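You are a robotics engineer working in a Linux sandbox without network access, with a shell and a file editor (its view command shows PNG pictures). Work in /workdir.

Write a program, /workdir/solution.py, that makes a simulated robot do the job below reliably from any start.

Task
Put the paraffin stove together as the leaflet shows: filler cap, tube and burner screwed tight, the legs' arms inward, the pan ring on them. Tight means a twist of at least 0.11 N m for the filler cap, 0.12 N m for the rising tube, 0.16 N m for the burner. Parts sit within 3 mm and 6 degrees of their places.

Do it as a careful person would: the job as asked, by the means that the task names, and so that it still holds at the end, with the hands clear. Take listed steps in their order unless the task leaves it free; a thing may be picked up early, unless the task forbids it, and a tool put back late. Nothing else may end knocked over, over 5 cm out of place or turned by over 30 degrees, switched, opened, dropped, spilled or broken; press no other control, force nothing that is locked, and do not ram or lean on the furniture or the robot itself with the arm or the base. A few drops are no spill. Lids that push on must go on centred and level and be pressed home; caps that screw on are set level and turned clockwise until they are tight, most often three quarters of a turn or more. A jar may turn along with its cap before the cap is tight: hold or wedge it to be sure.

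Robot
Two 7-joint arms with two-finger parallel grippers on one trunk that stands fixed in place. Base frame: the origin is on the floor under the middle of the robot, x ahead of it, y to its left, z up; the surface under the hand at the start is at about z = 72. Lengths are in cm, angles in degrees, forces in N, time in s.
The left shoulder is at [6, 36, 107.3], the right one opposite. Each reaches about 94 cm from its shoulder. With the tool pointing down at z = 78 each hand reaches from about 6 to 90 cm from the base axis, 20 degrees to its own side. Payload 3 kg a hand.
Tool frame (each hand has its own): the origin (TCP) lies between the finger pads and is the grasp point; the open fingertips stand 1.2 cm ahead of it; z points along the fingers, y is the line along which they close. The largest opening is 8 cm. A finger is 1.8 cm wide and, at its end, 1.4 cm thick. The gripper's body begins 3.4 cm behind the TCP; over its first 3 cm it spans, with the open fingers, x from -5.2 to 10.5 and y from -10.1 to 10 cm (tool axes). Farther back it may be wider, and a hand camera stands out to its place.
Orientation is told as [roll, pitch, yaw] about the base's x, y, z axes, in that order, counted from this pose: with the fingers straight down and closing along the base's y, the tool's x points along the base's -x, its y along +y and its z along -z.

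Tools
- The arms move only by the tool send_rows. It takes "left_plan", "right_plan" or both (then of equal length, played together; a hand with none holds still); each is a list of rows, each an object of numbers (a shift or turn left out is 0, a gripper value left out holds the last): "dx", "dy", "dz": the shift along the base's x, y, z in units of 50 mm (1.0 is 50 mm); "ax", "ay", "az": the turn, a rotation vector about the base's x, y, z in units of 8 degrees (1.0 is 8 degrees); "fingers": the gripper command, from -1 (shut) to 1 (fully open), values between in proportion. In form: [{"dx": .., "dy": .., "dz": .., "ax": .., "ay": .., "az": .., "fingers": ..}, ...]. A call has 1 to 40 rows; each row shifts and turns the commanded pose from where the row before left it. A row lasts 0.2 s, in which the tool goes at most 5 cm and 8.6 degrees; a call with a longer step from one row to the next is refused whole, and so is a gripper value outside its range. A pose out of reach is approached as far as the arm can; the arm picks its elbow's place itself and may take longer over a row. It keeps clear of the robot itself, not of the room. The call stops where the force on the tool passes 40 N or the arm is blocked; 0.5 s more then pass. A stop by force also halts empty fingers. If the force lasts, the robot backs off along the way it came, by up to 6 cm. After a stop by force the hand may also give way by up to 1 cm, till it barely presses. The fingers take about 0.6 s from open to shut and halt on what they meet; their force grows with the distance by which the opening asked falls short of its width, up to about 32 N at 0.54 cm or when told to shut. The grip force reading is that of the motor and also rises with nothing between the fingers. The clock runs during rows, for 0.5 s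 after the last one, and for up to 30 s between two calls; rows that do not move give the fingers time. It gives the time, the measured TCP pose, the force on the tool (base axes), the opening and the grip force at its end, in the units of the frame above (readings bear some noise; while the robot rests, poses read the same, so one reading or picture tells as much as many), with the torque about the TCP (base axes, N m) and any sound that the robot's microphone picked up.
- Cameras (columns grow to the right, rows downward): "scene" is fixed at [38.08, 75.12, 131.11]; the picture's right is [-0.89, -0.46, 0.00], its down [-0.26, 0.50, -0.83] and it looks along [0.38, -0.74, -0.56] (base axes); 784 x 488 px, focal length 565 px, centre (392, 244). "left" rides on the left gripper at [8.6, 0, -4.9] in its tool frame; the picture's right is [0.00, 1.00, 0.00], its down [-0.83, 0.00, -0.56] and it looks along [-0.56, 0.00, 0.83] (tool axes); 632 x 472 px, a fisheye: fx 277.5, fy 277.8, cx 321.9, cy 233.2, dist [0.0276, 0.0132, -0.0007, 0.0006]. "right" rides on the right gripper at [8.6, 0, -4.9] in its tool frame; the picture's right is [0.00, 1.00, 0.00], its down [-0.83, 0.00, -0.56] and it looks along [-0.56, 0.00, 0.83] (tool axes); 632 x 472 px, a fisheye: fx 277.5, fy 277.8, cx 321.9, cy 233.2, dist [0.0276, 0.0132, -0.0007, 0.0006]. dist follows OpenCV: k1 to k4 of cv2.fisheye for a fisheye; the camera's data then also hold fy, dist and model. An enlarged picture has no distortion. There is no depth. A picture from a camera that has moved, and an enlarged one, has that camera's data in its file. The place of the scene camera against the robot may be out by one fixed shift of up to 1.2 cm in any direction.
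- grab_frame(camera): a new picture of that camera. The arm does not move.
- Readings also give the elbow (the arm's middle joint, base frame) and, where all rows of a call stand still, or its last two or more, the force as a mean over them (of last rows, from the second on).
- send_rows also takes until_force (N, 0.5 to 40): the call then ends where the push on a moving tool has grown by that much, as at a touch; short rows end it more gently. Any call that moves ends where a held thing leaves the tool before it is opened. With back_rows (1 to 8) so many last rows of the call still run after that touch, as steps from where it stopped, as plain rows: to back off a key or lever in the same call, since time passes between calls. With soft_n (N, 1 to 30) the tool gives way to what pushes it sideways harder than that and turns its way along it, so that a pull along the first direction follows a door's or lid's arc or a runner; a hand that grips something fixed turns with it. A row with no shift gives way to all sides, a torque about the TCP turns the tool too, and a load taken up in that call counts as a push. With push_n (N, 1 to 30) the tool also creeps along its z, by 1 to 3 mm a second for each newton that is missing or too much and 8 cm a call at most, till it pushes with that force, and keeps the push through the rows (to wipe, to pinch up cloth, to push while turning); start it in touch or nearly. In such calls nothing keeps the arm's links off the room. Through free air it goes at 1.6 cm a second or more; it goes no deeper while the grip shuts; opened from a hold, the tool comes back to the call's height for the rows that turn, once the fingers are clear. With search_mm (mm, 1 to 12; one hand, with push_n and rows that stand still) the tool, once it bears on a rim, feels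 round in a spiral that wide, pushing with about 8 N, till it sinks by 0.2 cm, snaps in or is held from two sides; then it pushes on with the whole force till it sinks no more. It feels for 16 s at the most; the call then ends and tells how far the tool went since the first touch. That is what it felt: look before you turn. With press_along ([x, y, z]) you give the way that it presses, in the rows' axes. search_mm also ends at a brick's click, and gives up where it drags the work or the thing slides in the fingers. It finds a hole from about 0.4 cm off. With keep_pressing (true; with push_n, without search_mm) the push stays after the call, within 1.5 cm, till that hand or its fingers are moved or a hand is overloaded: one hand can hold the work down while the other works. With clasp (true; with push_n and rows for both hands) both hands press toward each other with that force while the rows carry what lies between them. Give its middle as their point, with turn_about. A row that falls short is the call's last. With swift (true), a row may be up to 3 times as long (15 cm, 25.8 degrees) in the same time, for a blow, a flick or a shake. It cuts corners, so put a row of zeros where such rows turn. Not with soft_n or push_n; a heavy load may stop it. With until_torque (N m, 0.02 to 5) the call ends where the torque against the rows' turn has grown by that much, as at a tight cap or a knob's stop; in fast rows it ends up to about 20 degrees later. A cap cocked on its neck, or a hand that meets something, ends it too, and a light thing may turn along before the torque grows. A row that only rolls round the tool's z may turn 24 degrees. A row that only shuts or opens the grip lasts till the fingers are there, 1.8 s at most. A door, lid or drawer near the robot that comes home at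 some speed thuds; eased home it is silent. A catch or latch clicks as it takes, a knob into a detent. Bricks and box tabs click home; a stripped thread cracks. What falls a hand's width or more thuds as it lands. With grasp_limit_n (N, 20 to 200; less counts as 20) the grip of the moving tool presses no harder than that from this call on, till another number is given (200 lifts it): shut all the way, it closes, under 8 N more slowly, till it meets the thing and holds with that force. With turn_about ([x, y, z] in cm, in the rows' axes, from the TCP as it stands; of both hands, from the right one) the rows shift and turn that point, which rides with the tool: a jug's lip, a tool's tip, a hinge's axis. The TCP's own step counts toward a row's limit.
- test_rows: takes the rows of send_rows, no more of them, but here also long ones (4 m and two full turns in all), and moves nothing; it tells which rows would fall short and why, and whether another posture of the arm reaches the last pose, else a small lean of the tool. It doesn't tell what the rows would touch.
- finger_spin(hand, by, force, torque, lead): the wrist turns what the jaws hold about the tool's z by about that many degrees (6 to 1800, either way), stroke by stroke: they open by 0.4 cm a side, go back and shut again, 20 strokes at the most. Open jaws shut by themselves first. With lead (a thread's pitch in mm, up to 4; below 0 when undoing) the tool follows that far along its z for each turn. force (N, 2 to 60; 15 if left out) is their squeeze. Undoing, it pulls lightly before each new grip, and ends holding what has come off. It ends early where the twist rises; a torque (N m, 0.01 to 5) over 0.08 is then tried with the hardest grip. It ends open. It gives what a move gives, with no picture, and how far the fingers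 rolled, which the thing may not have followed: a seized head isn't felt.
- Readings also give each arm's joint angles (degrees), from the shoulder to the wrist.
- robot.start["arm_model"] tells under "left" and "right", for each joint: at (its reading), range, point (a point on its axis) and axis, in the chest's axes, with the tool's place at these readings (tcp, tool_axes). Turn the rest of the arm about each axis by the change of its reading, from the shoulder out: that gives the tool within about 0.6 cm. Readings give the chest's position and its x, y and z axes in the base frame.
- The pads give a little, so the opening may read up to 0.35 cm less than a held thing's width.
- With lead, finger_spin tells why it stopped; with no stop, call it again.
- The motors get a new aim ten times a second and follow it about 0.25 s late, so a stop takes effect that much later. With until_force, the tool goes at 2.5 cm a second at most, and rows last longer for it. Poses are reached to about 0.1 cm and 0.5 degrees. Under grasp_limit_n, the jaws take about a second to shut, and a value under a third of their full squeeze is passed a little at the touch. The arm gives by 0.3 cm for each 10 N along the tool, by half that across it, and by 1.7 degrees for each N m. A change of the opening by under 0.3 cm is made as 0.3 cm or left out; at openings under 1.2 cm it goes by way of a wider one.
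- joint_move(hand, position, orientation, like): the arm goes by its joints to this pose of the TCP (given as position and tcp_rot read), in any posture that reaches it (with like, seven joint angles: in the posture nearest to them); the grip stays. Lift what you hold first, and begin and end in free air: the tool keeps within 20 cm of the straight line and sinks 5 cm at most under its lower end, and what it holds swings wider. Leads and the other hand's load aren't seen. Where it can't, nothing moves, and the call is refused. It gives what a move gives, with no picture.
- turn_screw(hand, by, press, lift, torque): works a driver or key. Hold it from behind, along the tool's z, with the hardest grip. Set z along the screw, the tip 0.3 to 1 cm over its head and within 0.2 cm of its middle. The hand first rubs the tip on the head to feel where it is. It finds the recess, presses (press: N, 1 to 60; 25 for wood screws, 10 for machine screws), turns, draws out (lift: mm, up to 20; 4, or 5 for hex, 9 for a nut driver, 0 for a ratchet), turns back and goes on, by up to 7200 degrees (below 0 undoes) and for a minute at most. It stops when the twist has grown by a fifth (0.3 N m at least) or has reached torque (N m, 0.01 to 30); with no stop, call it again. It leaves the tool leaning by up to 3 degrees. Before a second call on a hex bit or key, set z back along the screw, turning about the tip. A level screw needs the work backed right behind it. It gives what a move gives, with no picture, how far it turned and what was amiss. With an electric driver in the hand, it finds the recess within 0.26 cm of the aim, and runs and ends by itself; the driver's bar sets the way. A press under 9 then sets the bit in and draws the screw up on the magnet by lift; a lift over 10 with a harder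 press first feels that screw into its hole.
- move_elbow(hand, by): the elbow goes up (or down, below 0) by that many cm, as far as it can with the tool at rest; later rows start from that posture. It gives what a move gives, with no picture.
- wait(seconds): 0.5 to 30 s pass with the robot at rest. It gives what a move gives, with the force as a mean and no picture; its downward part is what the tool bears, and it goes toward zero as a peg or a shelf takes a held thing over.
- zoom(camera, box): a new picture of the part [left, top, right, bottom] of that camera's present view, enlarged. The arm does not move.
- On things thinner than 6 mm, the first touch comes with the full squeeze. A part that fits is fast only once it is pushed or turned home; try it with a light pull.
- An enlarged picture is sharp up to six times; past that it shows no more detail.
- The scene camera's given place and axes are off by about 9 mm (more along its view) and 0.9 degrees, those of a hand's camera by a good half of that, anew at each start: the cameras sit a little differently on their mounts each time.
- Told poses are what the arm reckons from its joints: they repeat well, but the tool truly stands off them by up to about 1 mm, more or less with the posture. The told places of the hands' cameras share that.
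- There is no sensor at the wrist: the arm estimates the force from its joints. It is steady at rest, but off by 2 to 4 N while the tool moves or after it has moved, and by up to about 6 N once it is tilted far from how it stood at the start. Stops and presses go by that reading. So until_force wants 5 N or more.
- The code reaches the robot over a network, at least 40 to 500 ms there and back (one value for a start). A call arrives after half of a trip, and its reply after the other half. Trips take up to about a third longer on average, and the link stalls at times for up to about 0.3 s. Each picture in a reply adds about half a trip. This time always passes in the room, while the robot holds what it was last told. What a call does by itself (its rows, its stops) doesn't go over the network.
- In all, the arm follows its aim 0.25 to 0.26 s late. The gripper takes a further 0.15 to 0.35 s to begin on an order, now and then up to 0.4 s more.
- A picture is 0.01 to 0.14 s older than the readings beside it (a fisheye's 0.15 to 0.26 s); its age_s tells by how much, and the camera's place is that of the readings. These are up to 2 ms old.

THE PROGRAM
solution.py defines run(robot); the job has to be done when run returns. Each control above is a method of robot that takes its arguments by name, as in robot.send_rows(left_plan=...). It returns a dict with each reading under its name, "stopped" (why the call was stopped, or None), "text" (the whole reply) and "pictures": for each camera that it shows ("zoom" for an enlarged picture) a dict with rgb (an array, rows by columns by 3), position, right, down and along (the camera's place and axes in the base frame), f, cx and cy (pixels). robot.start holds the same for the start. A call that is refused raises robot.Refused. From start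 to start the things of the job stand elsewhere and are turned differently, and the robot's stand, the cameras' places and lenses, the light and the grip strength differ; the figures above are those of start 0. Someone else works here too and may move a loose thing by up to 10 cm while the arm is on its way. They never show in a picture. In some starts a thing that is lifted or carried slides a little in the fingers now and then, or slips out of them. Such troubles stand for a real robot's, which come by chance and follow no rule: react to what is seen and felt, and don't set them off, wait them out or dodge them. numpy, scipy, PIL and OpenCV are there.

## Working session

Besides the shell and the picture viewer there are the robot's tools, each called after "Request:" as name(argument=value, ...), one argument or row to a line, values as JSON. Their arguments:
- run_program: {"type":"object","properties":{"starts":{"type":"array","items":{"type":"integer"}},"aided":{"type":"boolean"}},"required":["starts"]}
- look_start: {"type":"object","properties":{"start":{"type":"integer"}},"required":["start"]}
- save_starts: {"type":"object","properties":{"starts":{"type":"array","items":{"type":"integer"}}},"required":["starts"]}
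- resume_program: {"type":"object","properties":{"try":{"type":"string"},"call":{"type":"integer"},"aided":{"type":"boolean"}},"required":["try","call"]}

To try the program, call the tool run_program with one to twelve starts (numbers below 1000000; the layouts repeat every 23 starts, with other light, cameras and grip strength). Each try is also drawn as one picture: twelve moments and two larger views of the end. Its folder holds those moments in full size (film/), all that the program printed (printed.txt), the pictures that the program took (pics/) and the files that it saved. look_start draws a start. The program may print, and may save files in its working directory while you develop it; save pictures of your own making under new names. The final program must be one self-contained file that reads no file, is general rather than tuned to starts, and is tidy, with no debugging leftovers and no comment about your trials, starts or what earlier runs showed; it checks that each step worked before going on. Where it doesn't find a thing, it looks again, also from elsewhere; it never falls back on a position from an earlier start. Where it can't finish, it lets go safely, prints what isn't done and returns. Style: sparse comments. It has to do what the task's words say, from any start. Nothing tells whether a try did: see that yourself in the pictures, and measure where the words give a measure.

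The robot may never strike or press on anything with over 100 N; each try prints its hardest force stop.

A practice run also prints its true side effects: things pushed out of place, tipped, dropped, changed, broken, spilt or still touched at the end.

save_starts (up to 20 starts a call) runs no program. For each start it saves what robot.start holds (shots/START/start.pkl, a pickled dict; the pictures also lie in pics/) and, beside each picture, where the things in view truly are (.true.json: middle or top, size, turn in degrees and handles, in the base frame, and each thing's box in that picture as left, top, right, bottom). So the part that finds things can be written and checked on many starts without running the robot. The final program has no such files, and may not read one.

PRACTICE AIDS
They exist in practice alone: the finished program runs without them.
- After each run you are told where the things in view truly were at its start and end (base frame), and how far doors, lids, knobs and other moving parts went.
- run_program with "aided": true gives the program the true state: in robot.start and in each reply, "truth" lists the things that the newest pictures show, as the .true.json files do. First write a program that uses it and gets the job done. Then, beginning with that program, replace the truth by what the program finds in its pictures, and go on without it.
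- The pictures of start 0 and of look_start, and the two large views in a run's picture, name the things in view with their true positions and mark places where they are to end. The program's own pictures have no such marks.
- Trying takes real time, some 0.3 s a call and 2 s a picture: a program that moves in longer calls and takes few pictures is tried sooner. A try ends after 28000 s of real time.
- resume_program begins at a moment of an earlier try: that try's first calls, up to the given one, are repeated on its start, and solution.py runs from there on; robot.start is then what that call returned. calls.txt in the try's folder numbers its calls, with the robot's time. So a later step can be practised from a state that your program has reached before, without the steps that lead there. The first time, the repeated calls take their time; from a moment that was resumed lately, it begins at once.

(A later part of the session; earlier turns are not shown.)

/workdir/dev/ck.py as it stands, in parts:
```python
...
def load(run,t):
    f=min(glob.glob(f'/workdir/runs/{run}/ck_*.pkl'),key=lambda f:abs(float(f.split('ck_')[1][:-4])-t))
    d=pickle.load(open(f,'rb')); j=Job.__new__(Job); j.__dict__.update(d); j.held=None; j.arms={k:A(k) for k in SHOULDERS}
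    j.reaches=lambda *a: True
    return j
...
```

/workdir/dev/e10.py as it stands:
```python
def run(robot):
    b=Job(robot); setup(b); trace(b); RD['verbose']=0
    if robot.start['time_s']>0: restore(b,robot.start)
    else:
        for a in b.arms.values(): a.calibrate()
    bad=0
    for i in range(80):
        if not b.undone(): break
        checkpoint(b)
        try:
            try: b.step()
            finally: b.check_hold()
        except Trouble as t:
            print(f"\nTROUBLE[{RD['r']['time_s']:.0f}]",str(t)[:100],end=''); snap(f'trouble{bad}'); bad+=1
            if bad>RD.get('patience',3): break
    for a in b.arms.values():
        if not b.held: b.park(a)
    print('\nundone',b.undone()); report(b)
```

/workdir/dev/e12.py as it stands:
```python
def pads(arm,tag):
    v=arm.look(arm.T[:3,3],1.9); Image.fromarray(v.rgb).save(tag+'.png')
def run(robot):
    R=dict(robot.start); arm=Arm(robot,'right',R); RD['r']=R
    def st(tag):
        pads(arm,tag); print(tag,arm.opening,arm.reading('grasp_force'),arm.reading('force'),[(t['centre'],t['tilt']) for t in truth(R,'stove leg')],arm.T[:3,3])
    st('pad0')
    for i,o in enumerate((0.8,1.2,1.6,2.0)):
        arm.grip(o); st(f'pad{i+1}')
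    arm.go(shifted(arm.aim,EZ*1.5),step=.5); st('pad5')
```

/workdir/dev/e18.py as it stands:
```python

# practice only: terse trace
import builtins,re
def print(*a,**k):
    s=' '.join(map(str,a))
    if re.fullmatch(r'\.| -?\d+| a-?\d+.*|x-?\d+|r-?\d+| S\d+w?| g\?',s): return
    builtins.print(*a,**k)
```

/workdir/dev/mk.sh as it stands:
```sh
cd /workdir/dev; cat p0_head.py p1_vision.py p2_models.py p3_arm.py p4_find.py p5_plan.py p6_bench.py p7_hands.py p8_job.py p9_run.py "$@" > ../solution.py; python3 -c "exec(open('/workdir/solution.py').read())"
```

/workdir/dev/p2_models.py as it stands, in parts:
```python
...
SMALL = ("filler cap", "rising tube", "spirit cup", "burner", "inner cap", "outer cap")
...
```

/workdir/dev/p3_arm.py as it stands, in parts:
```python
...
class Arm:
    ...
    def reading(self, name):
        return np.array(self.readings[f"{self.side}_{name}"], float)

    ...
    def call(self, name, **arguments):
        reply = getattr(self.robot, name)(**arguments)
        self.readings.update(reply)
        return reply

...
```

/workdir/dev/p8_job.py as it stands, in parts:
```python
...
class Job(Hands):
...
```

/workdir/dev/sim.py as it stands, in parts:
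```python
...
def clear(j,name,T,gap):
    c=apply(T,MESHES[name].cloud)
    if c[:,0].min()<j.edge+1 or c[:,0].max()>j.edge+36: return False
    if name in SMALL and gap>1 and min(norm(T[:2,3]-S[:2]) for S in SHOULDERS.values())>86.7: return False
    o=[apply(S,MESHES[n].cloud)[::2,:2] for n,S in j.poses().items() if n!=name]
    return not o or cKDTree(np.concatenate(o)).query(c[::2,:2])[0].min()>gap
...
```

Request:
resume_program(
  try="065_start311",
  call=488,
  aided=true,
)

```text
start 311: the program ran to its end; ended at 1592 s after 375 calls; force stops 0; side effects: none; picture: runs/069_start311/film.png
truly, at the start (base frame, cm): stove tank middle [73.6, -6.6, 76.0], turned -158.0 degrees; stove leg middle [70.9, -23.2, 80.8], turned -75.0 degrees; stove leg middle [76.3, -21.8, 80.8], turned -75.0 degrees; stove leg middle [81.6, -20.4, 80.8], turned -75.0 degrees; pan ring middle [83.9, -43.3, 72.4], turned -98.0 degrees; spirit cup middle [77.6, 6.8, 72.6], turned 169.0 degrees; inner burner cap middle [57.7, 17.8, 72.6], turned -94.0 degrees; outer burner cap middle [77.7, 21.1, 72.9], turned 163.0 degrees; filler cap middle [59.5, 27.3, 72.7], turned 68.0 degrees; rising tube middle [83.8, 16.6, 73.1], turned 61.0 degrees; burner middle [78.2, 29.2, 74.0], turned -16.0 degrees; sheave middle [61.5, -71.5, 72.8], turned -90.0 degrees; sheave middle [61.5, -81.5, 72.8], turned -90.0 degrees
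truly, at the end (base frame, cm): stove tank middle [64.2, -4.8, 76.0], turned 134.0 degrees; stove leg middle [70.6, -6.4, 82.0], turned -16.0 degrees; stove leg middle [61.4, -8.6, 82.0], turned -136.0 degrees; stove leg middle [63.9, 0.7, 82.0], turned 104.0 degrees; pan ring middle [65.2, -4.5, 89.6], turned -63.0 degrees; spirit cup middle [65.3, -4.7, 83.0], turned -161.0 degrees; inner burner cap middle [65.4, -4.7, 86.6], turned -109.0 degrees; outer burner cap middle [65.3, -4.7, 86.8], turned 148.0 degrees; filler cap middle [68.4, -1.7, 79.9], turned -30.0 degrees; rising tube middle [65.3, -4.7, 81.4], turned 64.0 degrees; burner middle [65.3, -4.7, 84.7], turned 153.0 degrees

[952] burner l c1 21/0>72,14,74 L86 H89 -burner
[1012] burner r c3 40/31>65,-5,83 L75 H66 C74
[1275] inner  l c2 0/0>65,-5,86 L84 H87 C89
[1322] outer  l c2 0/0>65,-5,86 L89 H75 C78
[1371] third  r c1 2/0>72,-7,74 L76 w384/29 H83 C86
[1422] second r c1 3/0>60,-9,74 L77 w384/29 H87 gap0.10 C88
[1478] first  r c2 2/0>64,2,74 L82 w388/29 H83 gap0.18 C86
[1550] pan ri r c0 0/0>65,-5,89 L83 H89 H87 C84The stove is assembled.
TRUE leg(0,-2,0)t2 leg(-1,1,0)t2 leg(-1,0,0)t1 pan(2,-1,0)t0
```

```bash
cd /workdir/dev; mkdir -p old/v57; cp p*.py old/v57/; grep -l "torque" e*.py t*.py old/*/p*.py 2>/dev/null | head -30; ls /workdir/runs | head -40 | tr '\n' ' '; echo; grep -il "torque\| T \[" /workdir/runs/*/printed.txt | head; ls /workdir/*.md /workdir/dev/*.md /workdir/*.txt 2>/dev/null
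```

```text
e4.py
e5.py
e8.py
002_start0 003_start0 004_start0 005_start0 006_start7 007_start7 008_start7 009_start0 009_start1 009_start10 009_start11 009_start2 009_start4 009_start5 009_start9 010_start4 010_start5 010_start9 011_start7 012_start7 013_start7 014_start7 015_start7 016_start7 017_start7 018_start7 019_start7 020_start7 021_start0 022_start0 023_start1 023_start2 023_start3 024_start4 024_start5 024_start6 024_start8 025_start8 026_start8 027_start8 
/workdir/runs/002_start0/printed.txt
/workdir/runs/003_start0/printed.txt
/workdir/runs/004_start0/printed.txt
/workdir/runs/006_start7/printed.txt
/workdir/runs/007_start7/printed.txt
/workdir/runs/008_start7/printed.txt
/workdir/runs/009_start0/printed.txt
/workdir/runs/009_start1/printed.txt
/workdir/runs/009_start10/printed.txt
/workdir/runs/009_start11/printed.txt
```

```bash
cd /workdir/dev; cat e8.py | head -50; grep -h " T \[" /workdir/runs/01[1-9]_start7/printed.txt | cut -c1-170 | tail -30
```

```text
def rel(name):
    t={t['name']:t for t in RD['r']['truth']}; a,b=t['stove tank'],t[NM.get(name,name)]
    return f"tank {a['centre'][:2]} {a['yaw']} foot {b['foot_top_z'][0]} tilt {b['tilt']} rel {wrap(b['yaw']-a['yaw'])}"
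def screw(self,arm,name):
    print('\n',name,'released',rel(name))
    seat=self.seats(name)[0]; T=self.poses()[name]; h={'filler cap':1.45,'rising tube':2.2,'burner':3.0}[name]
    top=with_roll(arm.side,np.r_[seat[:2,3],T[2,3]+h],-EZ,60)
    self.travel(arm,shifted(top,EZ*4),BITES[name][1]+1.2)
    seat=self.sight(arm,name,seat,'tank'); T=self.poses()[name]
    T,q=max((self.inspect(arm,name,T@flat(0,0,0,a),(.1,.1,.15,3,3,8),.3) for a in (0,)),key=lambda t:t[1]); snap('on_'+name.split()[0])
    print('  seen',q,(inv(seat)@T)[:3,3],angle(T[:3,2],EZ))
    top=with_roll(arm.side,np.r_[seat[:2,3],T[2,3]+h],-EZ,60); top=nudged(top,np.r_[0,0,0,0,0,wrap(heading(T[:3,0])-heading(top[:3,0]),30)])
    arm.go(shifted(top,EZ*2),top,step=.5); arm.settle(top)
    for i in range(8):
        r=arm.call('finger_spin',hand=arm.side,by=360,force=15,torque=0.05,lead=PITCH[name]*10); arm.aim=arm.T
        print('  spin',rel(name),'tcp',arm.T[2,3],'roll %.0f'%roll_of(arm.side,arm.T),[x[:40] for x in extra(r)],arm.opening)
        back=30*round((60-roll_of(arm.side,arm.T))/30); arm.go(*[nudged(arm.aim,np.r_[0,0,0,0,0,back*k/4]) for k in (1,2,3,4)])
        if r['stopped']: break
    arm.grip(0,grasp_limit_n=200)
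    T0=self.loose['tank']
    def press(n,a):
        arm.follow([arm.aim]*2+[nudged(arm.aim,np.r_[0,0,0,0,0,-a/5*k]) for k in range(1,6)],push_n=n,keep_pressing=True); arm.aim=arm.T
        print('  press',n,rel(name),arm.T[2,3],arm.reading('force')[2],arm.reading('ft_torque')[2],arm.opening)
    for i in range(10):
        press(15,15)
        t=[t for t in RD['r']['truth'] if t['name']=='stove tank'][0]
        if abs(wrap(t['yaw']-heading(T0[:3,0])))>8: break
    if name=='burner':
        for n in (3,3,15,15,28,28): press(n,8)
    z=arm.reading('ft_torque')[2]; arm.grip(arm.opening+.9); print('  twist',z-arm.reading('ft_torque')[2])
    arm.go(shifted(arm.aim,EZ*5))
    self.loose['tank']=tank_truth([t for t in RD['r']['truth'] if t['name']=='stove tank'][0]); self.mounted[name]=pose(SEATS[name])
Job.screw=screw
def run(robot):
    b=Job(robot); setup(b); b.tank_ready=False; trace(b)
    for a in b.arms.values(): a.calibrate()
    b.survey()
    for i in range(30):
        if len(b.mounted)==len(ORDER): break
        try: b.step()
        except Trouble as t: print('\nTROUBLE',t); snap('trouble'); break
    print(); report(b)
```

```bash
cd /workdir/dev; cat > e20.py <<'EOF'
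# practice only: reads the twist about z while screwing
_init3=Job.__init__
def init3(b,robot):
    _init3(b,robot)
    und=b.undone; b.undone=lambda: [n for n in und() if n in SMALL[:4]]
    log=[]; tw=b.twist; sc=b.screw
    def twist(arm,name,turn):
        a=tw(arm,name,turn); log.append((turn,a,arm.reading('ft_torque')[2],arm.reading('force')[2])); return a
    b.twist=twist
    def screw(arm,name):
        log.clear(); sc(arm,name)
        free=[t for turn,a,t,f in log if abs(a)<1]
        builtins.print(f"\n  {name}: free median {np.median(free):.3f} sd {np.std(free):.3f} n{len(free)}; last",
                       [f"{a:.0f}deg {t:.3f}Nm {f:.0f}N" for turn,a,t,f in log[-4:]],f"after {arm.reading('ft_torque')[2]:.3f}",end='')
    b.screw=screw
Job.__init__=init3
EOF
sh mk.sh dbg.py e11.py e18.py e20.py
```

```text
(no output)
```

Request:
run_program(
  starts=[311,316,7],
  aided=true,
)

```text
start 311: the program ran to its end; ended at 975 s after 550 calls; force stops 0; side effects: none; picture: runs/070_start311/film.png
truly, at the start (base frame, cm): stove tank middle [73.6, -6.6, 76.0], turned -158.0 degrees; stove leg middle [70.9, -23.2, 80.8], turned -75.0 degrees; stove leg middle [76.3, -21.8, 80.8], turned -75.0 degrees; stove leg middle [81.6, -20.4, 80.8], turned -75.0 degrees; pan ring middle [83.9, -43.3, 72.4], turned -98.0 degrees; spirit cup middle [77.6, 6.8, 72.6], turned 169.0 degrees; inner burner cap middle [57.7, 17.8, 72.6], turned -94.0 degrees; outer burner cap middle [77.7, 21.1, 72.9], turned 163.0 degrees; filler cap middle [59.5, 27.3, 72.7], turned 68.0 degrees; rising tube middle [83.8, 16.6, 73.1], turned 61.0 degrees; burner middle [78.2, 29.2, 74.0], turned -16.0 degrees; sheave middle [61.5, -71.5, 72.8],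 turned -90.0 degrees; sheave middle [61.5, -81.5, 72.8], turned -90.0 degrees
truly, at the end (base frame, cm): stove tank middle [64.3, -4.8, 76.0], turned 149.0 degrees; stove leg middle [70.9, -23.2, 80.8], turned -75.0 degrees; stove leg middle [76.3, -21.8, 80.8], turned -75.0 degrees; stove leg middle [81.6, -20.4, 80.8], turned -75.0 degrees; pan ring middle [83.9, -43.3, 72.4], turned -98.0 degrees; spirit cup middle [65.3, -4.4, 83.0], turned -178.0 degrees; inner burner cap middle [57.7, 17.8, 72.6], turned -94.0 degrees; outer burner cap middle [77.7, 21.1, 72.9], turned 163.0 degrees; filler cap middle [67.5, -0.8, 79.9], turned -8.0 degrees; rising tube middle [65.3, -4.4, 81.4], turned -140.0 degrees; burner middle [65.3, -4.4, 84.7], turned -74.0 degrees

[72] tank l c0 0/0>66,-5,72 L83 -filler
[100] filler l c0 0/0>64,-1,80 False
[130] filler l c0 0/0>64,-1,80 L93 F28 H91 C89
  filler cap: free median 0.150 sd 0.090 n17; last ['1deg 0.280Nm 10N', '7deg 0.200Nm 7N', '-0deg 0.340Nm 11N', '10deg 0.230Nm 7N'] after 0.160
[349] rising l c4 16/16>72,15,73 L81 H66
[403] rising r c4 38/52>65,-5,79 L83 H83 C84
  rising tube: free median 0.180 sd 0.097 n23; last ['6deg 0.240Nm 7N', '1deg 0.230Nm 7N', '1deg 0.080Nm 12N', '10deg 0.340Nm 8N'] after 0.100
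[659] spirit l c1 0/0>65,-5,82 L91 H88 C90
[707] burner l c0 0/0>65,-5,83 L86 H87 C83
  burner: free median 0.120 sd 0.078 n28; last ['0deg 0.120Nm 14N', '0deg 0.030Nm 14N', '3deg 0.420Nm 9N', '14deg 0.280Nm 12N'] after 0.150The stove is assembled.
TRUE

start 316: the program ran to its end; ended at 752 s after 535 calls; force stops 0; side effects: none; picture: runs/070_start316/film.png
truly, at the start (base frame, cm): stove tank middle [70.3, -2.1, 76.0], turned 2.0 degrees; stove leg middle [78.7, -14.8, 80.8], turned -94.0 degrees; stove leg middle [84.2, -15.3, 80.8], turned -94.0 degrees; stove leg middle [89.6, -15.7, 80.8], turned -94.0 degrees; pan ring middle [69.0, -34.4, 72.4], turned -113.0 degrees; spirit cup middle [87.0, 41.5, 72.6], turned 72.0 degrees; inner burner cap middle [76.4, 21.6, 72.6], turned 120.0 degrees; outer burner cap middle [81.7, 14.9, 72.9], turned -125.0 degrees; filler cap middle [82.0, 22.8, 72.7], turned -171.0 degrees; rising tube middle [72.5, 14.4, 73.1], turned 135.0 degrees; burner middle [63.2, 15.1, 74.0], turned 41.0 degrees; sheave middle [61.5, -66.5, 72.8], turned -90.0 degrees; sheave middle [61.5, -76.5, 72.8], turned -90.0 degrees
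truly, at the end (base frame, cm): stove tank middle [71.5, -0.1, 76.0], turned -63.0 degrees; stove leg middle [78.7, -14.8, 80.8], turned -94.0 degrees; stove leg middle [84.2, -15.3, 80.8], turned -94.0 degrees; stove leg middle [89.6, -15.7, 80.8], turned -94.0 degrees; pan ring middle [69.0, -34.4, 72.4], turned -113.0 degrees; spirit cup middle [70.5, 0.1, 83.0], turned 8.0 degrees; inner burner cap middle [76.4, 21.6, 72.6], turned 120.0 degrees; outer burner cap middle [81.7, 14.9, 72.9], turned -125.0 degrees; filler cap middle [66.6, -1.9, 79.9], turned 95.0 degrees; rising tube middle [70.5, 0.1, 81.4], turned 85.0 degrees; burner middle [70.5, 0.1, 84.7], turned -4.0 degrees
 -holder
[52] tank r c0 0/0>67,0,72 L75
[86] filler l c1 10/10>67,-4,80 L89 F44 H93 C92
  filler cap: free median -0.050 sd 0.094 n13; last ['-0deg -0.030Nm 8N', '1deg 0.050Nm 9N', '5deg 0.330Nm 8N', '13deg 0.110Nm 8N'] after -0.160
[251] rising l c3 10/10>65,25,73 L84 H86
[292] rising l c3 38/52>69,-0,80 L86 H85 C86
  rising tube: free median -0.080 sd 0.090 n23; last ['0deg -0.180Nm 8N', '0deg -0.160Nm 11N', '0deg 0.020Nm 11N', '16deg 0.040Nm 10N'] after -0.010
[507] spirit l c1 18/18>70,-0,82 L91 H88 C90
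[549] burner l c0 0/0>70,-0,83 L88 H86 C83
  burner: free median -0.120 sd 0.092 n23; last ['0deg -0.120Nm 14N', '0deg 0.030Nm 13N', '6deg 0.000Nm 13N', '22deg 0.390Nm 12N'] after -0.120The stove is assembled.
TRUE

start 7: the program ran to its end; ended at 815 s after 504 calls; force stops 0; side effects: none; picture: runs/070_start7/film.png
truly, at the start (base frame, cm): stove tank middle [72.4, 8.8, 76.0], turned -27.0 degrees; stove leg middle [71.4, -7.9, 80.8], turned -78.0 degrees; stove leg middle [76.8, -6.7, 80.8], turned -78.0 degrees; stove leg middle [82.2, -5.6, 80.8], turned -78.0 degrees; pan ring middle [72.1, -25.9, 72.4], turned 118.0 degrees; spirit cup middle [69.2, 30.6, 72.6], turned 67.0 degrees; inner burner cap middle [58.9, 22.1, 72.6], turned 179.0 degrees; outer burner cap middle [81.1, 43.7, 72.9], turned -12.0 degrees; filler cap middle [72.4, 40.5, 72.7], turned 168.0 degrees; rising tube middle [76.5, 27.4, 73.1], turned 82.0 degrees; burner middle [63.3, 39.7, 74.0], turned -34.0 degrees; leg holder middle [77.3, -8.1, 73.8], turned -78.0 degrees
truly, at the end (base frame, cm): stove tank middle [75.4, 9.3, 76.0], turned -99.0 degrees; stove leg middle [71.4, -7.9, 80.8], turned -78.0 degrees; stove leg middle [76.8, -6.7, 80.8], turned -78.0 degrees; stove leg middle [82.2, -5.6, 80.8], turned -78.0 degrees; pan ring middle [72.1, -25.9, 72.4], turned 118.0 degrees; spirit cup middle [74.7, 10.0, 83.0], turned 25.0 degrees; inner burner cap middle [58.9, 22.1, 72.6], turned 179.0 degrees; outer burner cap middle [81.1, 43.7, 72.9], turned -12.0 degrees; filler cap middle [70.4, 10.7, 79.9], turned 66.0 degrees; rising tube middle [74.7, 10.0, 81.4], turned 58.0 degrees; burner middle [74.7, 10.0, 84.7], turned -105.0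 degrees; sheave middle [61.5, -56.5, 72.8], turned -90.0 degrees

[67] tank l c0 0/0>72,11,72 L83
[101] filler l c0 0/0>70,7,80 L92 F34 H88 C94
  filler cap: free median 0.130 sd 0.088 n21; last ['0deg 0.270Nm 7N', '0deg 0.380Nm 7N', '9deg 0.350Nm 7N', '10deg 0.430Nm 8N'] after 0.190
[302] rising l c4 38/52>73,10,80 L83 H72 C74
  rising tube: free median 0.175 sd 0.111 n22; last ['0deg 0.250Nm 10N', '2deg 0.390Nm 9N', '10deg 0.390Nm 9N', '12deg 0.290Nm 8N'] after 0.260
[550] spirit l c0 0/0>74,10,82 L88 H88 C89
[598] burner l c0 0/0>74,10,83 L85 H85 C83
  burner: free median 0.170 sd 0.100 n20; last ['0deg 0.130Nm 14N', '1deg 0.220Nm 12N', '10deg 0.500Nm 11N', '15deg 0.610Nm 10N'] after 0.190The stove is assembled.
TRUE
```

```bash
cd /workdir/dev; grep -l "twist " /workdir/runs/*/printed.txt | head -20; grep -h "press\|twist " /workdir/runs/00[6-9]*/printed.txt /workdir/runs/010*/printed.txt | cut -c1-150 | tail -40; grep -n "" /workdir/runs/070_start311/calls.txt | sed -n '1,3p'; ls /workdir/runs/070_start311/ck_* | tr '\n' ' '; ls /workdir/runs/070_start316/ck_* | tr '\n' ' '; ls /workdir/runs/070_start7/ck_* | tr '\n' ' '
```

```text
/workdir/runs/006_start7/printed.txt
/workdir/runs/011_start7/printed.txt
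/workdir/runs/012_start7/printed.txt
/workdir/runs/037_start8/printed.txt
['fingers rolled: 496.0', 'strokes: 9', 'stopped: the twist at the wrist rose to the torque asked for']
1:1 0.2 s grab_frame
2:2 0.8 s grab_frame
3:3 1.4 s grab_frame
/workdir/runs/070_start311/ck_0.0.pkl /workdir/runs/070_start311/ck_100.5.pkl /workdir/runs/070_start311/ck_105.9.pkl /workdir/runs/070_start311/ck_129.6.pkl /workdir/runs/070_start311/ck_150.6.pkl /workdir/runs/070_start311/ck_309.0.pkl /workdir/runs/070_start311/ck_349.1.pkl /workdir/runs/070_start311/ck_365.0.pkl /workdir/runs/070_start311/ck_38.0.pkl /workdir/runs/070_start311/ck_402.9.pkl /workdir/runs/070_start311/ck_427.6.pkl /workdir/runs/070_start311/ck_625.8.pkl /workdir/runs/070_start311/ck_658.9.pkl /workdir/runs/070_start311/ck_679.5.pkl /workdir/runs/070_start311/ck_707.0.pkl /workdir/runs/070_start311/ck_724.3.pkl /workdir/runs/070_start311/ck_85.6.pkl /workdir/runs/070_start316/ck_0.0.pkl /workdir/runs/070_start316/ck_102.2.pkl /workdir/runs/070_start316/ck_218.2.pkl /workdir/runs/070_start316/ck_250.6.pkl /workdir/runs/070_start316/ck_263.8.pkl /workdir/runs/070_start316/ck_27.4.pkl /workdir/runs/070_start316/ck_291.5.pkl /workdir/runs/070_start316/ck_308.3.pkl /workdir/runs/070_start316/ck_476.9.pkl /workdir/runs/070_start316/ck_507.2.pkl /workdir/runs/070_start316/ck_525.9.pkl /workdir/runs/070_start316/ck_549.4.pkl /workdir/runs/070_start316/ck_562.9.pkl /workdir/runs/070_start316/ck_60.9.pkl /workdir/runs/070_start316/ck_86.4.pkl /workdir/runs/070_start7/ck_0.0.pkl /workdir/runs/070_start7/ck_100.7.pkl /workdir/runs/070_start7/ck_120.4.pkl /workdir/runs/070_start7/ck_273.1.pkl /workdir/runs/070_start7/ck_301.9.pkl /workdir/runs/070_start7/ck_324.2.pkl /workdir/runs/070_start7/ck_37.0.pkl /workdir/runs/070_start7/ck_523.2.pkl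 /workdir/runs/070_start7/ck_549.5.pkl /workdir/runs/070_start7/ck_569.8.pkl /workdir/runs/070_start7/ck_598.1.pkl /workdir/runs/070_start7/ck_617.8.pkl /workdir/runs/070_start7/ck_76.7.pkl 
```

```bash
cd /workdir/dev; for r in 011_start7 012_start7 037_start8; do echo "== $r"; cut -c1-190 /workdir/runs/$r/printed.txt | tail -32; done; grep -n "twist" e*.py | cut -c1-220
```

```text
== 011_start7
  tank 0.82 e(0,1,-1)y-0  outer cap 0.96 e(-0,0,-0)  burner 0.90 e(1,1,-0)  inner cap 0.94 e(1,0,0)  filler cap 0.91 e(0,0,0)  spirit cup 0.70 e(-0,0,-0)  holder 0.81 e(1,0,-1)  first leg 0.
[54s] take tank left c0.5 tilt 0/0 to 63,6 False w8.0  tank 0.74 e(-1,0,0)y0
[72s] take tank left c0.5 tilt 0/0 to 63,6 True w1.09  filler cap 0.91 e(0,-0,0)
[104s] take filler cap left c1.1 tilt 0/0 to 61,2 True w2.06  held 0.92 e(-1,-0,1) H[ 0.05 -0.01  1.62]  sight 0.75  gap 0.43 F[0.  1.  1.3] off[-0.02  0.03]
 filler cap on tank [64.0, 6.5] -27.0 foot 79.7 tilt 0 rel 167.0 tcp 81.29
  spin tank [64.1, 6.6] -27.0 foot 79.5 tilt 0 rel 166.0 tcp 81.12 roll -204 ['fingers rolled: 360.0', 'strokes: 7']
  spin tank [64.0, 6.6] -30.0 foot 79.4 tilt 0 rel 172.0 tcp 81.08 roll -202 ['fingers rolled: 360.0', 'strokes: 5']
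  spin tank [64.0, 6.5] -31.0 foot 79.2 tilt 0 rel -179.0 tcp 80.89 roll -134 ['fingers rolled: 329.0', 'strokes: 8', 'stopped: the twist at the wrist rose to the torque asked for']
  press tank [64.0, 6.5] -31.0 foot 79.2 tilt 0 rel 167.0 80.88 11.5 0.26 2.08
  press tank [64.6, 5.9] -40.0 foot 79.2 tilt 0 rel 167.0 80.82 13.3 0.27 2.1
  twist 0.15000000000000002

TROUBLE there is no way to take the rising tube

tank e(0,1,0)y-1; outer e(-0,0,-0); burner e(1,1,-0); inner e(1,0,0); spirit e(-0,0,-0); holder e(1,0,-1); first e(1,0,-0)y-0; second e(1,-0,-1)y0; third e(1,0,-1)y-0; rising e(0,1,-0); pan 
== 012_start7
  tank 0.81 e(0,1,-0)y-0  outer cap 0.96 e(-0,0,-0)  burner 0.90 e(1,1,-0)  inner cap 0.94 e(1,0,0)  filler cap 0.91 e(0,0,0)  spirit cup 0.70 e(-0,0,-0)  rising tube 0.90 e(1,0,-1)  holder 
[66s] take tank left c0.5 tilt 0/0 to 63,6 True w1.09
[88s] take filler cap left c0.9 tilt 15/15 to 61,2 False w3.74  filler cap 0.95 e(1,1,0)  rising tube 0.93 e(1,1,-0)  filler cap 0.89 e(0,-0,-0)
[116s] take filler cap left c1.0 tilt 0/0 to 61,2 True w2.06  held 0.93 e(-0,-1,0) H[-0.03 -0.02  1.39]  sight 0.76  gap 0.45 F[-0.1 -0.2  2.8] off[0.02 0.02]
 filler cap released tank [64.0, 6.5] -27.0 foot 79.7 tilt 0 rel 164.0
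  sight 0.83  seen 0.8305376630975628 [-0.01  -0.016  0.468] 0.047482300166605096
  spin tank [64.1, 6.5] -28.0 foot 79.5 tilt 0 rel 166.0 tcp 80.91 roll -115 ['fingers rolled: 360.0', 'strokes: 7'] 3.42
  spin tank [64.0, 6.5] -28.0 foot 79.4 tilt 0 rel -66.0 tcp 80.85 roll -107 ['fingers rolled: 232.0', 'strokes: 5', 'stopped: the twist at the wrist rose to '] 3.42
  press 15 tank [64.1, 6.5] -27.0 foot 79.4 tilt 0 rel -81.0 80.8 13.7 0.24 2.1
  press 15 tank [64.1, 6.5] -27.0 foot 79.4 tilt 0 rel -96.0 80.78 13.1 0.11 2.08
  press 15 tank [64.1, 6.5] -27.0 foot 79.4 tilt 0 rel -110.0 80.76 15.8 0.2 2.08
  press 15 tank [64.1, 6.5] -27.0 foot 79.4 tilt 0 rel -125.0 80.75 15.8 0.11 2.08
  press 15 tank [64.1, 6.5] -27.0 foot 79.4 tilt 0 rel -139.0 80.74 13.8 -0.04 2.08
  press 15 tank [64.1, 6.5] -27.0 foot 79.4 tilt 0 rel -154.0 80.73 15.2 0.12 2.08
  press 15 tank [64.1, 6.5] -27.0 foot 79.4 tilt 0 rel -168.0 80.72 16.2 0.01 2.08
  press 15 tank [64.1, 6.5] -27.0 foot 79.4 tilt 0 rel 177.0 80.7 14.6 0.07 2.08
  press 15 tank [64.1, 6.5] -27.0 foot 79.4 tilt 0 rel 162.0 80.69 12.7 0.15 2.08
  press 15 tank [64.1, 6.5] -27.0 foot 79.3 tilt 0 rel 148.0 80.68 15.5 0.08 2.08
  twist 0.07

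TROUBLE there is no way to take the rising tube

tank e(0,0,0)y0; outer e(-0,0,-0); burner e(1,1,-0); inner e(1,0,0); spirit e(-0,0,-0); holder e(1,0,-0); first e(0,0,-0)y-0; second e(1,0,-0)y-0; third e(1,1,-0)y-0; pan e(1,1,-0); rising e
== 037_start8
a 0.36 [-0.8 -2.   3.2] [-0.05  0.28 -0.02] [65.2, 11.2, 82.0] 1 [([68.6, 6.9, 76.0], 170.0, 0)] 88.64
pressed 0.36 [-3.2 -4.  14.3] [-0.26  0.52 -0.03] [65.3, 11.3, 82.0] 1 [([68.6, 6.9, 76.0], 170.0, 0)] 88.64
open 2.74 [ 0.7  1.8 15.1] [-0.02  0.49  0.12] [64.8, 10.8, 82.0] 3 [([68.5, 6.9, 76.1], 170.0, 2)] 88.64
twist 2.77 [-1.2 -0.2 15.5] [-0.29  0.51 -0.26] [64.5, 10.4, 82.0] 1 [([67.5, 5.8, 76.0], 165.0, 0)] 88.66
up 2.77 [-0.1 -1.  -0.8] [-0.02  0.27 -0.1 ] [64.4, 10.3, 83.0] 1 [([67.4, 5.8, 76.0], 166.0, 0)] 89.65
e20.py:1:# practice only: reads the twist about z while screwing
e20.py:6:    log=[]; tw=b.twist; sc=b.screw
e20.py:7:    def twist(arm,name,turn):
e20.py:9:    b.twist=twist
e8.py:30:    z=arm.reading('ft_torque')[2]; arm.grip(arm.opening+.9); print('  twist',z-arm.reading('ft_torque')[2])
```

```bash
cd /workdir/dev; cat > e21.py <<'EOF'
# practice only: mean twist about z at rest, and the highest until_torque that stops a pressed turn
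_init3=Job.__init__
def init3(b,robot):
    _init3(b,robot)
    und=b.undone; b.undone=lambda: [n for n in und() if n in SMALL[:4]]
    log=[]; tw=b.twist; sc=b.screw
    def mean(arm,n):
        v=[]
        for _ in range(n): arm.call('wait',seconds=0.5); v.append(arm.reading('ft_torque')[2])
        return np.mean(v),np.mean(v[:n//2]),np.mean(v[n//2:])
    def twist(arm,name,turn):
        a=tw(arm,name,turn); now=arm.reading('ft_torque')[2]
        if a>4: log.append((a,now,*mean(arm,24),arm.reading('force')[2]))
        else: log.append((a,now))
        return a
    b.twist=twist
    ga=b.gauge; last=[]
    def gauge(arm,name):
        if len(log[-1] if log else ())>2: last[:]=[mean(arm,24)[0]]
        return ga(arm,name)
    b.gauge=gauge
    def screw(arm,name):
        log.clear(); sc(arm,name)
        free=[x[1] for x in log if abs(x[0])<1]
        builtins.print(f"\n  {name}: free {np.mean(free):.3f} n{len(free)}; released {last[0]:.3f};",
                       ["%.0fdeg first %.2f mean %.3f (%.2f %.2f) %.0fN"%x for x in log if len(x)>2],end='')
    b.screw=screw
Job.__init__=init3
EOF
sh mk.sh dbg.py e11.py e18.py e21.py; grep -n " 102.2 s" /workdir/runs/070_start316/calls.txt; grep -n " 150.6 s" /workdir/runs/070_start311/calls.txt; grep -n " 120.4 s" /workdir/runs/070_start7/calls.txt
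```

```text
76:76 102.2 s send_rows
77:77 102.2 s zoom
85:85 150.6 s send_rows
75:75 120.4 s send_rows
```

Request:
resume_program(
  try="070_start316",
  call=77,
  aided=true,
)

```text
start 316: the program ran to its end; ended at 985 s after 667 calls; force stops 0; side effects: none; picture: runs/071_start316/film.png
truly, at the start (base frame, cm): stove tank middle [70.3, -2.1, 76.0], turned 2.0 degrees; stove leg middle [78.7, -14.8, 80.8], turned -94.0 degrees; stove leg middle [84.2, -15.3, 80.8], turned -94.0 degrees; stove leg middle [89.6, -15.7, 80.8], turned -94.0 degrees; pan ring middle [69.0, -34.4, 72.4], turned -113.0 degrees; spirit cup middle [87.0, 41.5, 72.6], turned 72.0 degrees; inner burner cap middle [76.4, 21.6, 72.6], turned 120.0 degrees; outer burner cap middle [81.7, 14.9, 72.9], turned -125.0 degrees; filler cap middle [82.0, 22.8, 72.7], turned -171.0 degrees; rising tube middle [72.5, 14.4, 73.1], turned 135.0 degrees; burner middle [63.2, 15.1, 74.0], turned 41.0 degrees; sheave middle [61.5, -66.5, 72.8], turned -90.0 degrees; sheave middle [61.5, -76.5, 72.8], turned -90.0 degrees
truly, at the end (base frame, cm): stove tank middle [71.3, 0.0, 76.0], turned -69.0 degrees; stove leg middle [78.7, -14.8, 80.8], turned -94.0 degrees; stove leg middle [84.2, -15.3, 80.8], turned -94.0 degrees; stove leg middle [89.6, -15.7, 80.8], turned -94.0 degrees; pan ring middle [69.0, -34.4, 72.4], turned -113.0 degrees; spirit cup middle [70.3, 0.3, 83.0], turned 14.0 degrees; inner burner cap middle [76.4, 21.6, 72.6], turned 120.0 degrees; outer burner cap middle [81.7, 14.9, 72.9], turned -125.0 degrees; filler cap middle [66.3, -1.2, 79.9], turned 89.0 degrees; rising tube middle [70.3, 0.3, 81.4], turned 80.0 degrees; burner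 middle [70.3, 0.3, 84.7], turned -17.0 degrees

  filler cap: free -0.072 n20; released -0.029; ['6deg first 0.17 mean 0.072 (0.09 0.05) 6N', '10deg first 0.04 mean 0.085 (0.10 0.07) 8N']
[351] rising l c3 10/10>65,25,73 L80 H86
[391] rising l c3 38/52>69,-0,80 L85 H85 C86
  rising tube: free -0.027 n19; released -0.063; ['10deg first 0.16 mean 0.181 (0.19 0.17) 8N', '11deg first 0.13 mean -0.104 (-0.08 -0.12) 9N']
[680] spirit l c1 18/18>70,0,82 L89 H86 C91
[721] burner l c0 0/0>70,0,83 L88 H85 C85
  burner: free 0.067 n20; released 0.030; ['10deg first 0.37 mean 0.226 (0.25 0.20) 12N', '16deg first 0.19 mean 0.217 (0.23 0.21) 11N']The stove is assembled.
TRUE
```

Request:
resume_program(
  try="070_start311",
  call=85,
  aided=true,
)

```text
start 311: the program ran to its end; ended at 1331 s after 716 calls; force stops 0; side effects: none; picture: runs/072_start311/film.png
truly, at the start (base frame, cm): stove tank middle [73.6, -6.6, 76.0], turned -158.0 degrees; stove leg middle [70.9, -23.2, 80.8], turned -75.0 degrees; stove leg middle [76.3, -21.8, 80.8], turned -75.0 degrees; stove leg middle [81.6, -20.4, 80.8], turned -75.0 degrees; pan ring middle [83.9, -43.3, 72.4], turned -98.0 degrees; spirit cup middle [77.6, 6.8, 72.6], turned 169.0 degrees; inner burner cap middle [57.7, 17.8, 72.6], turned -94.0 degrees; outer burner cap middle [77.7, 21.1, 72.9], turned 163.0 degrees; filler cap middle [59.5, 27.3, 72.7], turned 68.0 degrees; rising tube middle [83.8, 16.6, 73.1], turned 61.0 degrees; burner middle [78.2, 29.2, 74.0], turned -16.0 degrees; sheave middle [61.5, -71.5, 72.8], turned -90.0 degrees; sheave middle [61.5, -81.5, 72.8], turned -90.0 degrees
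truly, at the end (base frame, cm): stove tank middle [63.5, -4.4, 76.0], turned 124.0 degrees; stove leg middle [70.9, -23.2, 80.8], turned -75.0 degrees; stove leg middle [76.3, -21.8, 80.8], turned -75.0 degrees; stove leg middle [81.6, -20.4, 80.8], turned -75.0 degrees; pan ring middle [83.9, -43.3, 72.4], turned -98.0 degrees; spirit cup middle [64.5, -4.5, 83.0], turned 131.0 degrees; inner burner cap middle [57.7, 17.8, 72.6], turned -94.0 degrees; outer burner cap middle [77.7, 21.1, 72.9], turned 163.0 degrees; filler cap middle [68.1, -2.0, 79.9], turned -33.0 degrees; rising tube middle [64.6, -4.5, 81.4], turned 179.0 degrees; burner middle [64.6, -4.5, 84.7], turned -89.0 degrees

  filler cap: free 0.146 n17; released 0.170; ['8deg first 0.31 mean 0.248 (0.24 0.25) 7N', '18deg first 0.36 mean 0.367 (0.37 0.37) 10N']
[461] rising l c4 16/16>72,15,73 L86 H66
[516] rising r c4 38/52>64,-5,79 L84 H83 C84
  rising tube: free 0.143 n25; released 0.055; ['5deg first 0.29 mean 0.200 (0.21 0.19) 12N', '8deg first 0.23 mean 0.217 (0.23 0.21) 8N', '10deg first 0.28 mean 0.150 (0.16 0.14) 8N']
[921] spirit l c1 0/0>64,-5,82 L90 H88 C91
[970] burner l c0 0/0>65,-5,83 L86 H88 C84
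  burner: free 0.100 n24; released 0.151; ['9deg first 0.28 mean 0.160 (0.17 0.15) 13N', '15deg first 0.35 mean 0.231 (0.26 0.20) 13N']The stove is assembled.
TRUE
```

```bash
cd /workdir/runs; grep -c "press" */printed.txt | grep -v ":0"; for r in 013 014 015 016 017 018 019 020; do echo "== $r"; grep -h "press\|twist\|spin\|SOUND\|crack" ${r}_*/printed.txt | cut -c1-150 | tail -14; done; grep -l -i "crack\|strip" */printed.txt
```

```text
011_start7/printed.txt:2
012_start7/printed.txt:10
036_start8/printed.txt:1
037_start8/printed.txt:1
== 013
== 014
== 015
== 016
== 017
== 018
== 019
[270] rising l c4 38/52>65,5,80 L0.76 SOUND ['heard: thud'] STOP[277] 10 (left hand): the held thing left the tool; the commanded  left[ -6.7 -11.8  -
[621] burner l c0 0/0>65,5,83 L0.84 SOUND ['heard: thud'] STOP[626] 4 (left hand): the held thing left the tool; the commanded p left[  1.2 -23.4  -0.
== 020
```

```bash
cd /workdir/dev; for v in $(ls old | sort -V); do p=$(grep -h "^PRESS" old/$v/*.py 2>/dev/null | head -1); echo "$v $p"; done | awk '{k=$0; sub(/^[^ ]* /,"",k); if(k!=last) print; last=k}'; grep -n "press\|push_n" e9.py e10.py e12.py e13.py | cut -c1-200; python3 - <<'EOF'
import json,glob
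f=sorted(glob.glob('/workdir/shots/*/pics/*.true.json')+glob.glob('/workdir/start0/pics/*.true.json'))[0]
d=json.load(open(f)); print(f); print(json.dumps(d)[:1500])
EOF
```

```text
v47 PRESS = {"filler cap": 9, "rising tube": 10, "burner": 13}
/workdir/shots/0/pics/000_left.true.json
{"time_s": 0.0, "things": [{"name": "stove tank", "centre": [78.4, 7.0, 76.0], "size": [15.5, 14.1, 8.1], "yaw": -3.0, "tilt": 0, "foot_top_z": [72.0, 80.1], "box": [170, 228, 246, 311]}, {"name": "stove leg", "centre": [64.7, -5.0, 80.8], "size": [3.9, 0.4, 16.0], "yaw": -119.0, "tilt": 2, "foot_top_z": [72.8, 88.8], "box": [82, 208, 131, 260]}, {"name": "stove leg", "centre": [69.6, -7.6, 80.8], "size": [3.9, 0.4, 16.0], "yaw": -119.0, "tilt": 2, "foot_top_z": [72.8, 88.8], "box": [83, 230, 130, 283]}, {"name": "stove leg", "centre": [74.4, -10.2, 80.8], "size": [3.9, 0.4, 16.0], "yaw": -119.0, "tilt": 2, "foot_top_z": [72.8, 88.8], "box": [84, 249, 130, 304]}, {"name": "pan ring", "centre": [88.5, -17.6, 72.4], "size": [12.2, 12.2, 0.9], "yaw": 167.0, "tilt": 0, "foot_top_z": [72.0, 72.9], "box": [113, 270, 158, 309]}, {"name": "spirit cup", "centre": [89.1, 18.4, 72.6], "size": [4.2, 4.2, 1.2], "yaw": 178.0, "tilt": 0, "foot_top_z": [72.0, 73.2], "box": [262, 292, 282, 309]}, {"name": "inner burner cap", "centre": [64.7, 32.2, 72.6], "size": [2.5, 2.5, 1.3], "yaw": -153.0, "tilt": 0, "foot_top_z": [72.0, 73.3], "box": [331, 191, 345, 208]}, {"name": "outer burner cap", "centre": [79.5, 41.2, 72.9], "size": [3.6, 3.6, 1.8], "yaw": 3.0, "tilt": 0, "foot_top_z": [72.0, 73.8], "box": [371, 259, 391, 277]}, {"name": "filler cap", "centre": [82.2, 34.8, 72.7], "size": [2.2, 2.2, 1.4], "yaw": 178.0, "tilt": 0, "foot_top_z": [72.0, 73.4], "box": [343, 271, 354, 283]}, {"name": "r
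```

```bash
cd /workdir/runs; for r in 013 014 015 016 017 018; do echo "== $r"; cut -c1-420 ${r}_*/printed.txt | grep -v "^$" | tail -9; done | cut -c1-420 | head -70; cd ../dev; head -30 e9.py | cut -c1-200
```

```text
== 013
{'at': [-6.56, -7.43, 2.71, 125.27, 0.41, 62.14, -4.09], 'range': [[-164.0, 164.0], [-99.0, 99.0], [-164.0, 164.0], [6.0, 174.0], [-164.0, 164.0], [-33.0, 179.0], [-209.0, 119.0]], 'point': [[6.0, 36.0, 0.0], [6.0, 36.0, 0.0], [1.94, 35.53, 31.33], [10.1, 36.08, 32.4], [47.82, 38.69, 21.76], [47.82, 38.69, 21.76], [56.6, 39.31, 11.06]], 'axis': [[0.0, 0.0, -1.0], [-0.1142, 0.9935, 0.0], [0.1285, 0.0148, -0.9916], [-0
[0.139 0.99  0.   ] [76.173 25.073 73.063]
left 5.0 pick z [-0.093 -0.663 -0.743] roll 72 place z [ 0.394 -0.63  -0.669] roll -62
    [2, 3, 4, 7, 8] every row is in reach
left 5.0 pick z [-0.093 -0.663 -0.743] roll 72 place z [ 0.656 -0.349 -0.669] roll -1
    [2, 3, 4, 7, 8] every row is in reach
== 014
   gauge 0.542 [y-27 foot79.7 t0 r167]  sight 0.80
   gauge 0.425 [y-27 foot79.7 t0 r167] |120 a-0 q0.49 z80.99 T0.30[y-27 foot79.6 t0 r47] |120 a0 q0.53 z80.90 T0.32[y-27 foot79.6 t0 r-73]  sight 0.81
   gauge 0.386 [y-27 foot79.6 t0 r-73] |120 a0 q0.53 z80.87 T0.16[y-27 foot79.5 t0 r168] |120 a0 q0.55 z80.77 T0.28[y-27 foot79.5 t0 r50]  sight 0.79
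   gauge 0.227 [y-27 foot79.5 t0 r50] |120 a0 q0.52 z80.87 T0.20[y-27 foot79.4 t0 r-71] |120 a-0 q0.52 z80.79 T-0.11[y-27 foot79.4 t0 r169]  sight 0.78
   gauge 0.150 [y-27 foot79.4 t0 r169] |120 a-0 q0.53 z80.76 T0.07[y-27 foot79.3 t0 r49] |30 a0 q0.51 z80.74 T0.06[y-27 foot79.3 t0 r18] |30 a0 q0.58 z80.71 T0.12[y-27 foot79.3 t0 r-12] |30 a-0 q0.55 z80.67 T0.09[y-27 foot79.3 t0 r-42] |30 a-0 q0.56 z80.65 T0.10[y-27 foot79.3 t0 r-72]  sight 0.78
   gauge 0.057 [y-28 foot79.3 t0 r-72] |30 a0 q0.66 z80.67 T0.21[y-28 foot79.2 t0 r-101] |30 a-0 q0.59 z80.64 T-0.09[y-28 foot79.2 t0 r-130] |30 a-0 q0.53 z80.61 T0.07[y-28 foot79.2 t0 r-160] |30 a-0 q0.52 z80.52 T0.23[y-28 foot79.2 t0 r177] |30 a12 q0.75 z80.40 T0.34[y-40 foot79.2 t0 r167]  sight 0.73
   gauge -0.029 [y-40 foot79.2 t0 r167]
TROUBLE the fingers met something beside the rising tube
tank e(-0,0,0)y0; outer e(-0,0,-0); burner e(0,0,-0); inner e(1,-0,0); spirit e(-0,0,-0); holder e(1,-1,-0); first e(1,-0,-0)y-0; second e(1,-1,-0)y-0; third e(1,-0,-0)y-0; pan e(1,-1,0); filler e(-0,-0,-0)
== 015
   STOP stopped in row 7 (left hand): the force on the tool changed by as much left [-0.12 -0.25  0.3 ] F[-0.3  3.   2.1] T[-0.07 -0.01  0.24] z[-0.08 -0.62 -0.78] p[76.57 27.08 73.5 ]
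TROUBLE the fingers met something beside the rising tube
tank e(-0,0,0)y0; outer e(-0,0,-0); burner e(0,0,-0); inner e(1,-0,0); spirit e(-0,0,-0); holder e(1,-1,-0); first e(1,-0,-0)y-0; second e(1,-1,-0)y-0; third e(1,-0,-0)y-0; pan e(1,-1,0); filler e(-0,-0,-0)
== 016
   gauge 0.017 [y-41 foot79.0 t0 r160] |30 a2 q0.47 z81.00 T0.35[y-43 foot79.0 t0 r150] |30 a2 q0.52 z80.83 T0.47[y-46 foot79.0 t0 r150] |30 a3 q0.77 z80.59 T0.57[y-48 foot79.0 t0 r150] |30 a6 q0.82 z80.42 T0.56[y-54 foot79.0 t0 r150]
   STOP stopped in row 1 (left hand): the force on the tool passed its limit a left [-0.22  0.1   0.15] F[-3.2  2.2  3.8] T[-0.15 -0.21  0.06] z[ 0.   -0.01 -1.  ] p[64.95  5.42 80.27]  sight 0.84
   gauge 0.010 [y-54 foot79.0 t0 r151]
[456s] take spirit cup left c0.1 tilt 0/0 to 65,5 True w4.26  held 0.82 e(0,-0,-0) H[-0.01 -0.01  1.42]  sight 0.76  gap 0.01 F[-1.9  2.7  3.3] off[-0.04 -0.05]
[496s] take burner left c0.0 tilt 0/0 to 65,5 True w4.12  held 0.84 e(-0,-0,-1) H[-0.07 -0.    2.98]  sight 0.63
   STOP stopped in row 13 (left hand): the force on the tool changed by as muc left [ 0.01  0.04 -0.76] F[-0.7  0.2  1.4] T[ 0.07 -0.07 -0.01] z[-0.01 -0.   -1.  ] p[64.94  5.26 86.19]
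   STOP stopped in row 6 (left hand): the force on the tool changed by as much left [ 0.02 -0.01 -0.69] F[-0.5  1.   1.1] T[-0.16 -0.24  0.04] z[-0. -0. -1.] p[64.92  5.27 86.19]  gap 0.54 F[-0.5  1.   1.1] off[-0.04 -0.02]
TROUBLE the rising tube isn't where it was
tank e(1,0,0)y0; outer e(-0,0,-0); inner e(1,-0,0); holder e(1,-1,-0); first e(1,-0,-0)y-0; second e(1,-1,-0)y-0; third e(1,-0,-0)y-0; pan e(1,-1,0); filler e(0,-1,-0); rising e(1,-0,-0); spirit e(1,-0,0); burner e(1,-1,0)
== 017
[711s] take inner cap left c2.3 tilt 0/0 to 65,5 True w2.39  held 0.91 e(-0,-0,-0) H[0.09 0.   1.35]  sight 0.80  gap -0.02 F[-0.4  3.   3. ] off[0.03 0.01]
[751s] take outer cap left c2.3 tilt 10/10 to 65,5 True w3.44  held 0.70 e(0,0,-0) H[0.34 0.   1.58]  sight 0.75  gap -0.05 F[-0.3  1.8  4.6] off[-0.01  0.07]
[794s] take third leg left c1.3 tilt 10/10 to 73,5 True w0.4  held 0.94 e(-1,-0,0)y1 H[ 2.48 -0.01 14.33]  sight 0.78  gap -0.02 F[-1.   2.1  5.5] off[ 0.   -0.02]
[846s] take second leg right c1.7 tilt 26/26 to 62,-1 True w0.38  held 0.95 e(-1,-1,0)y-1 H[ 6.55  0.01 13.1 ]  sight 0.58
   STOP stopped in row 30 (right hand): the force on the tool changed by as mu left [ 0.01 -0.08 -0.16] F[-2.4  2.7 -1.1] T[-0.13 -0.4   0.07] z[ 0.21  0.39 -0.9 ] p[62.13 -0.77 88.7 ]  gap -0.03 F[-2.4  2.7 -1.1] off[-0.04  0.03]
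[889s] take first leg right c4.4 tilt 44/42 to 77,-8 True w1.01  held 0.92 e(-0,1,1)y-0 H[8.03 0.01 9.01]  sight 0.73  gap 0.02 F[-0.8 -0.2  5.6] off[ 0.09 -0.02]
[920s] take first leg right c2.0 tilt 0/0 to 62,11 False w1.99
TROUBLE there is no way to take the first leg
tank e(1,1,1)y0; holder ; pan e(1,-1,0); first e(266,98,-100)y179; filler e(0,1,0); rising e(0,1,0); spirit e(0,1,1); burner e(0,0,0); inner e(0,2,0); outer e(-0,1,0); third e(0,-2,1)y0; second e(-0,-0,1)y0
== 018
[64] tank l c0 0/0>63,6,72 L0.81
[95] filler l c0 0/0>61,2,80 L0.92 S0.74 H0.94e(-1,0,0) d0.0/0 gap0.04 C0.95 0.01,0.05,0 g47 g43 g36 g26 g16 g6 a7/24T0.53 a13/24T0.30 g-2 T0 0.31[y-47 foot79.2 t0 r165]
TROUBLE[245] there is no way to fit the rising tube from here
TROUBLE[245] there is no way to fit the rising tube from here
TROUBLE[245] there is no way to fit the rising tube from here
TROUBLE[245] there is no way to fit the rising tube from here
undone ['rising tube', 'spirit cup', 'burner', 'inner cap', 'outer cap', 'first leg', 'second leg', 'third leg', 'pan ring']
tank e(0,1,0)y0; outer e(0,0,0); burner e(1,1,0); inner e(2,0,0); spirit e(0,0,0); rising e(1,0,-1); holder ; first e(1,0,0)y-0; second e(1,0,0)y-0; third e(1,1,0)y-0; pan e(1,1,0); filler e(0,0,0)
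def from_truth(b):
    legs=iter(LEGS); IN={v:k for k,v in NM.items()}
    for t in RD['r']['truth']:
        n=IN.get(t['name'],t['name']); T=flat(*t['centre'][:2],72,t['yaw'])
        if t['name']=='stove leg': n=next(legs); T=T@pose((1.45,0,.8))
        if n=='tank': T=T@pose((-.64,-.85,0))
        if n=='rising tube': T=resting(n,rot(EZ*t['yaw'])@LYING,*t['centre'][:2])
        if n in THINGS: dict.__setitem__(b.loose,n,T)
    x0=min(T[0,3] for T in b.loose.values()); x0=min(x0-3.5,58)
    b.bare=(GRID[...,0]>x0)&(GRID[...,1]<52); b.leaflet=(1,flat(x0+40,5,72))
def run(robot):
    b=Job(robot); setup(b); from_truth(b)
    m=robot.start['arm_model']['left']
    print({k:(v if k!='joints' else [(j['at'],j['range']) for j in v]) for k,v in m.items()} if isinstance(m,dict) else m)
    b.loose['tank']=flat(63,6,72,-28); del b.loose['filler cap']; b.mounted['filler cap']=pose(SEATS['filler cap'])
    name='rising tube'; room=b.room(name); print(b.loose[name][:3,2],b.loose[name][:3,3])
    for side in b.arms: b.move(b.arms[side],PARKED[side],8,96)
    for plan in plans(name,b.loose[name],b.seats(name),room,room)[:8]:
        arm, pick, place = b.arms[plan.side], plan.start @ plan.grip, plan.goal @ plan.grip
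        level = max(pick[2, 3], place[2, 3]) + 5
        print(plan.side,'%.1f'%plan.cost,'pick z',pick[:3,2],'roll %.0f'%roll_of(plan.side,pick),'place z',place[:3,2],'roll %.0f'%roll_of(plan.side,place))
        poses=[arm.aim]; ks=[]
        for T in (shifted(pick, -BACK_OFF * pick[:3, 2]), pick,*(shifted(T, EZ * (level - T[2, 3])) for T in (pick, place)), place):
            poses+=arm.between(poses[-1],T,25,60); ks.append(len(poses)-1)
        print('   ',ks,robot.test_rows(**{f"{arm.side}_plan": arm.rows(poses[1:41])})["text"][:420])
```

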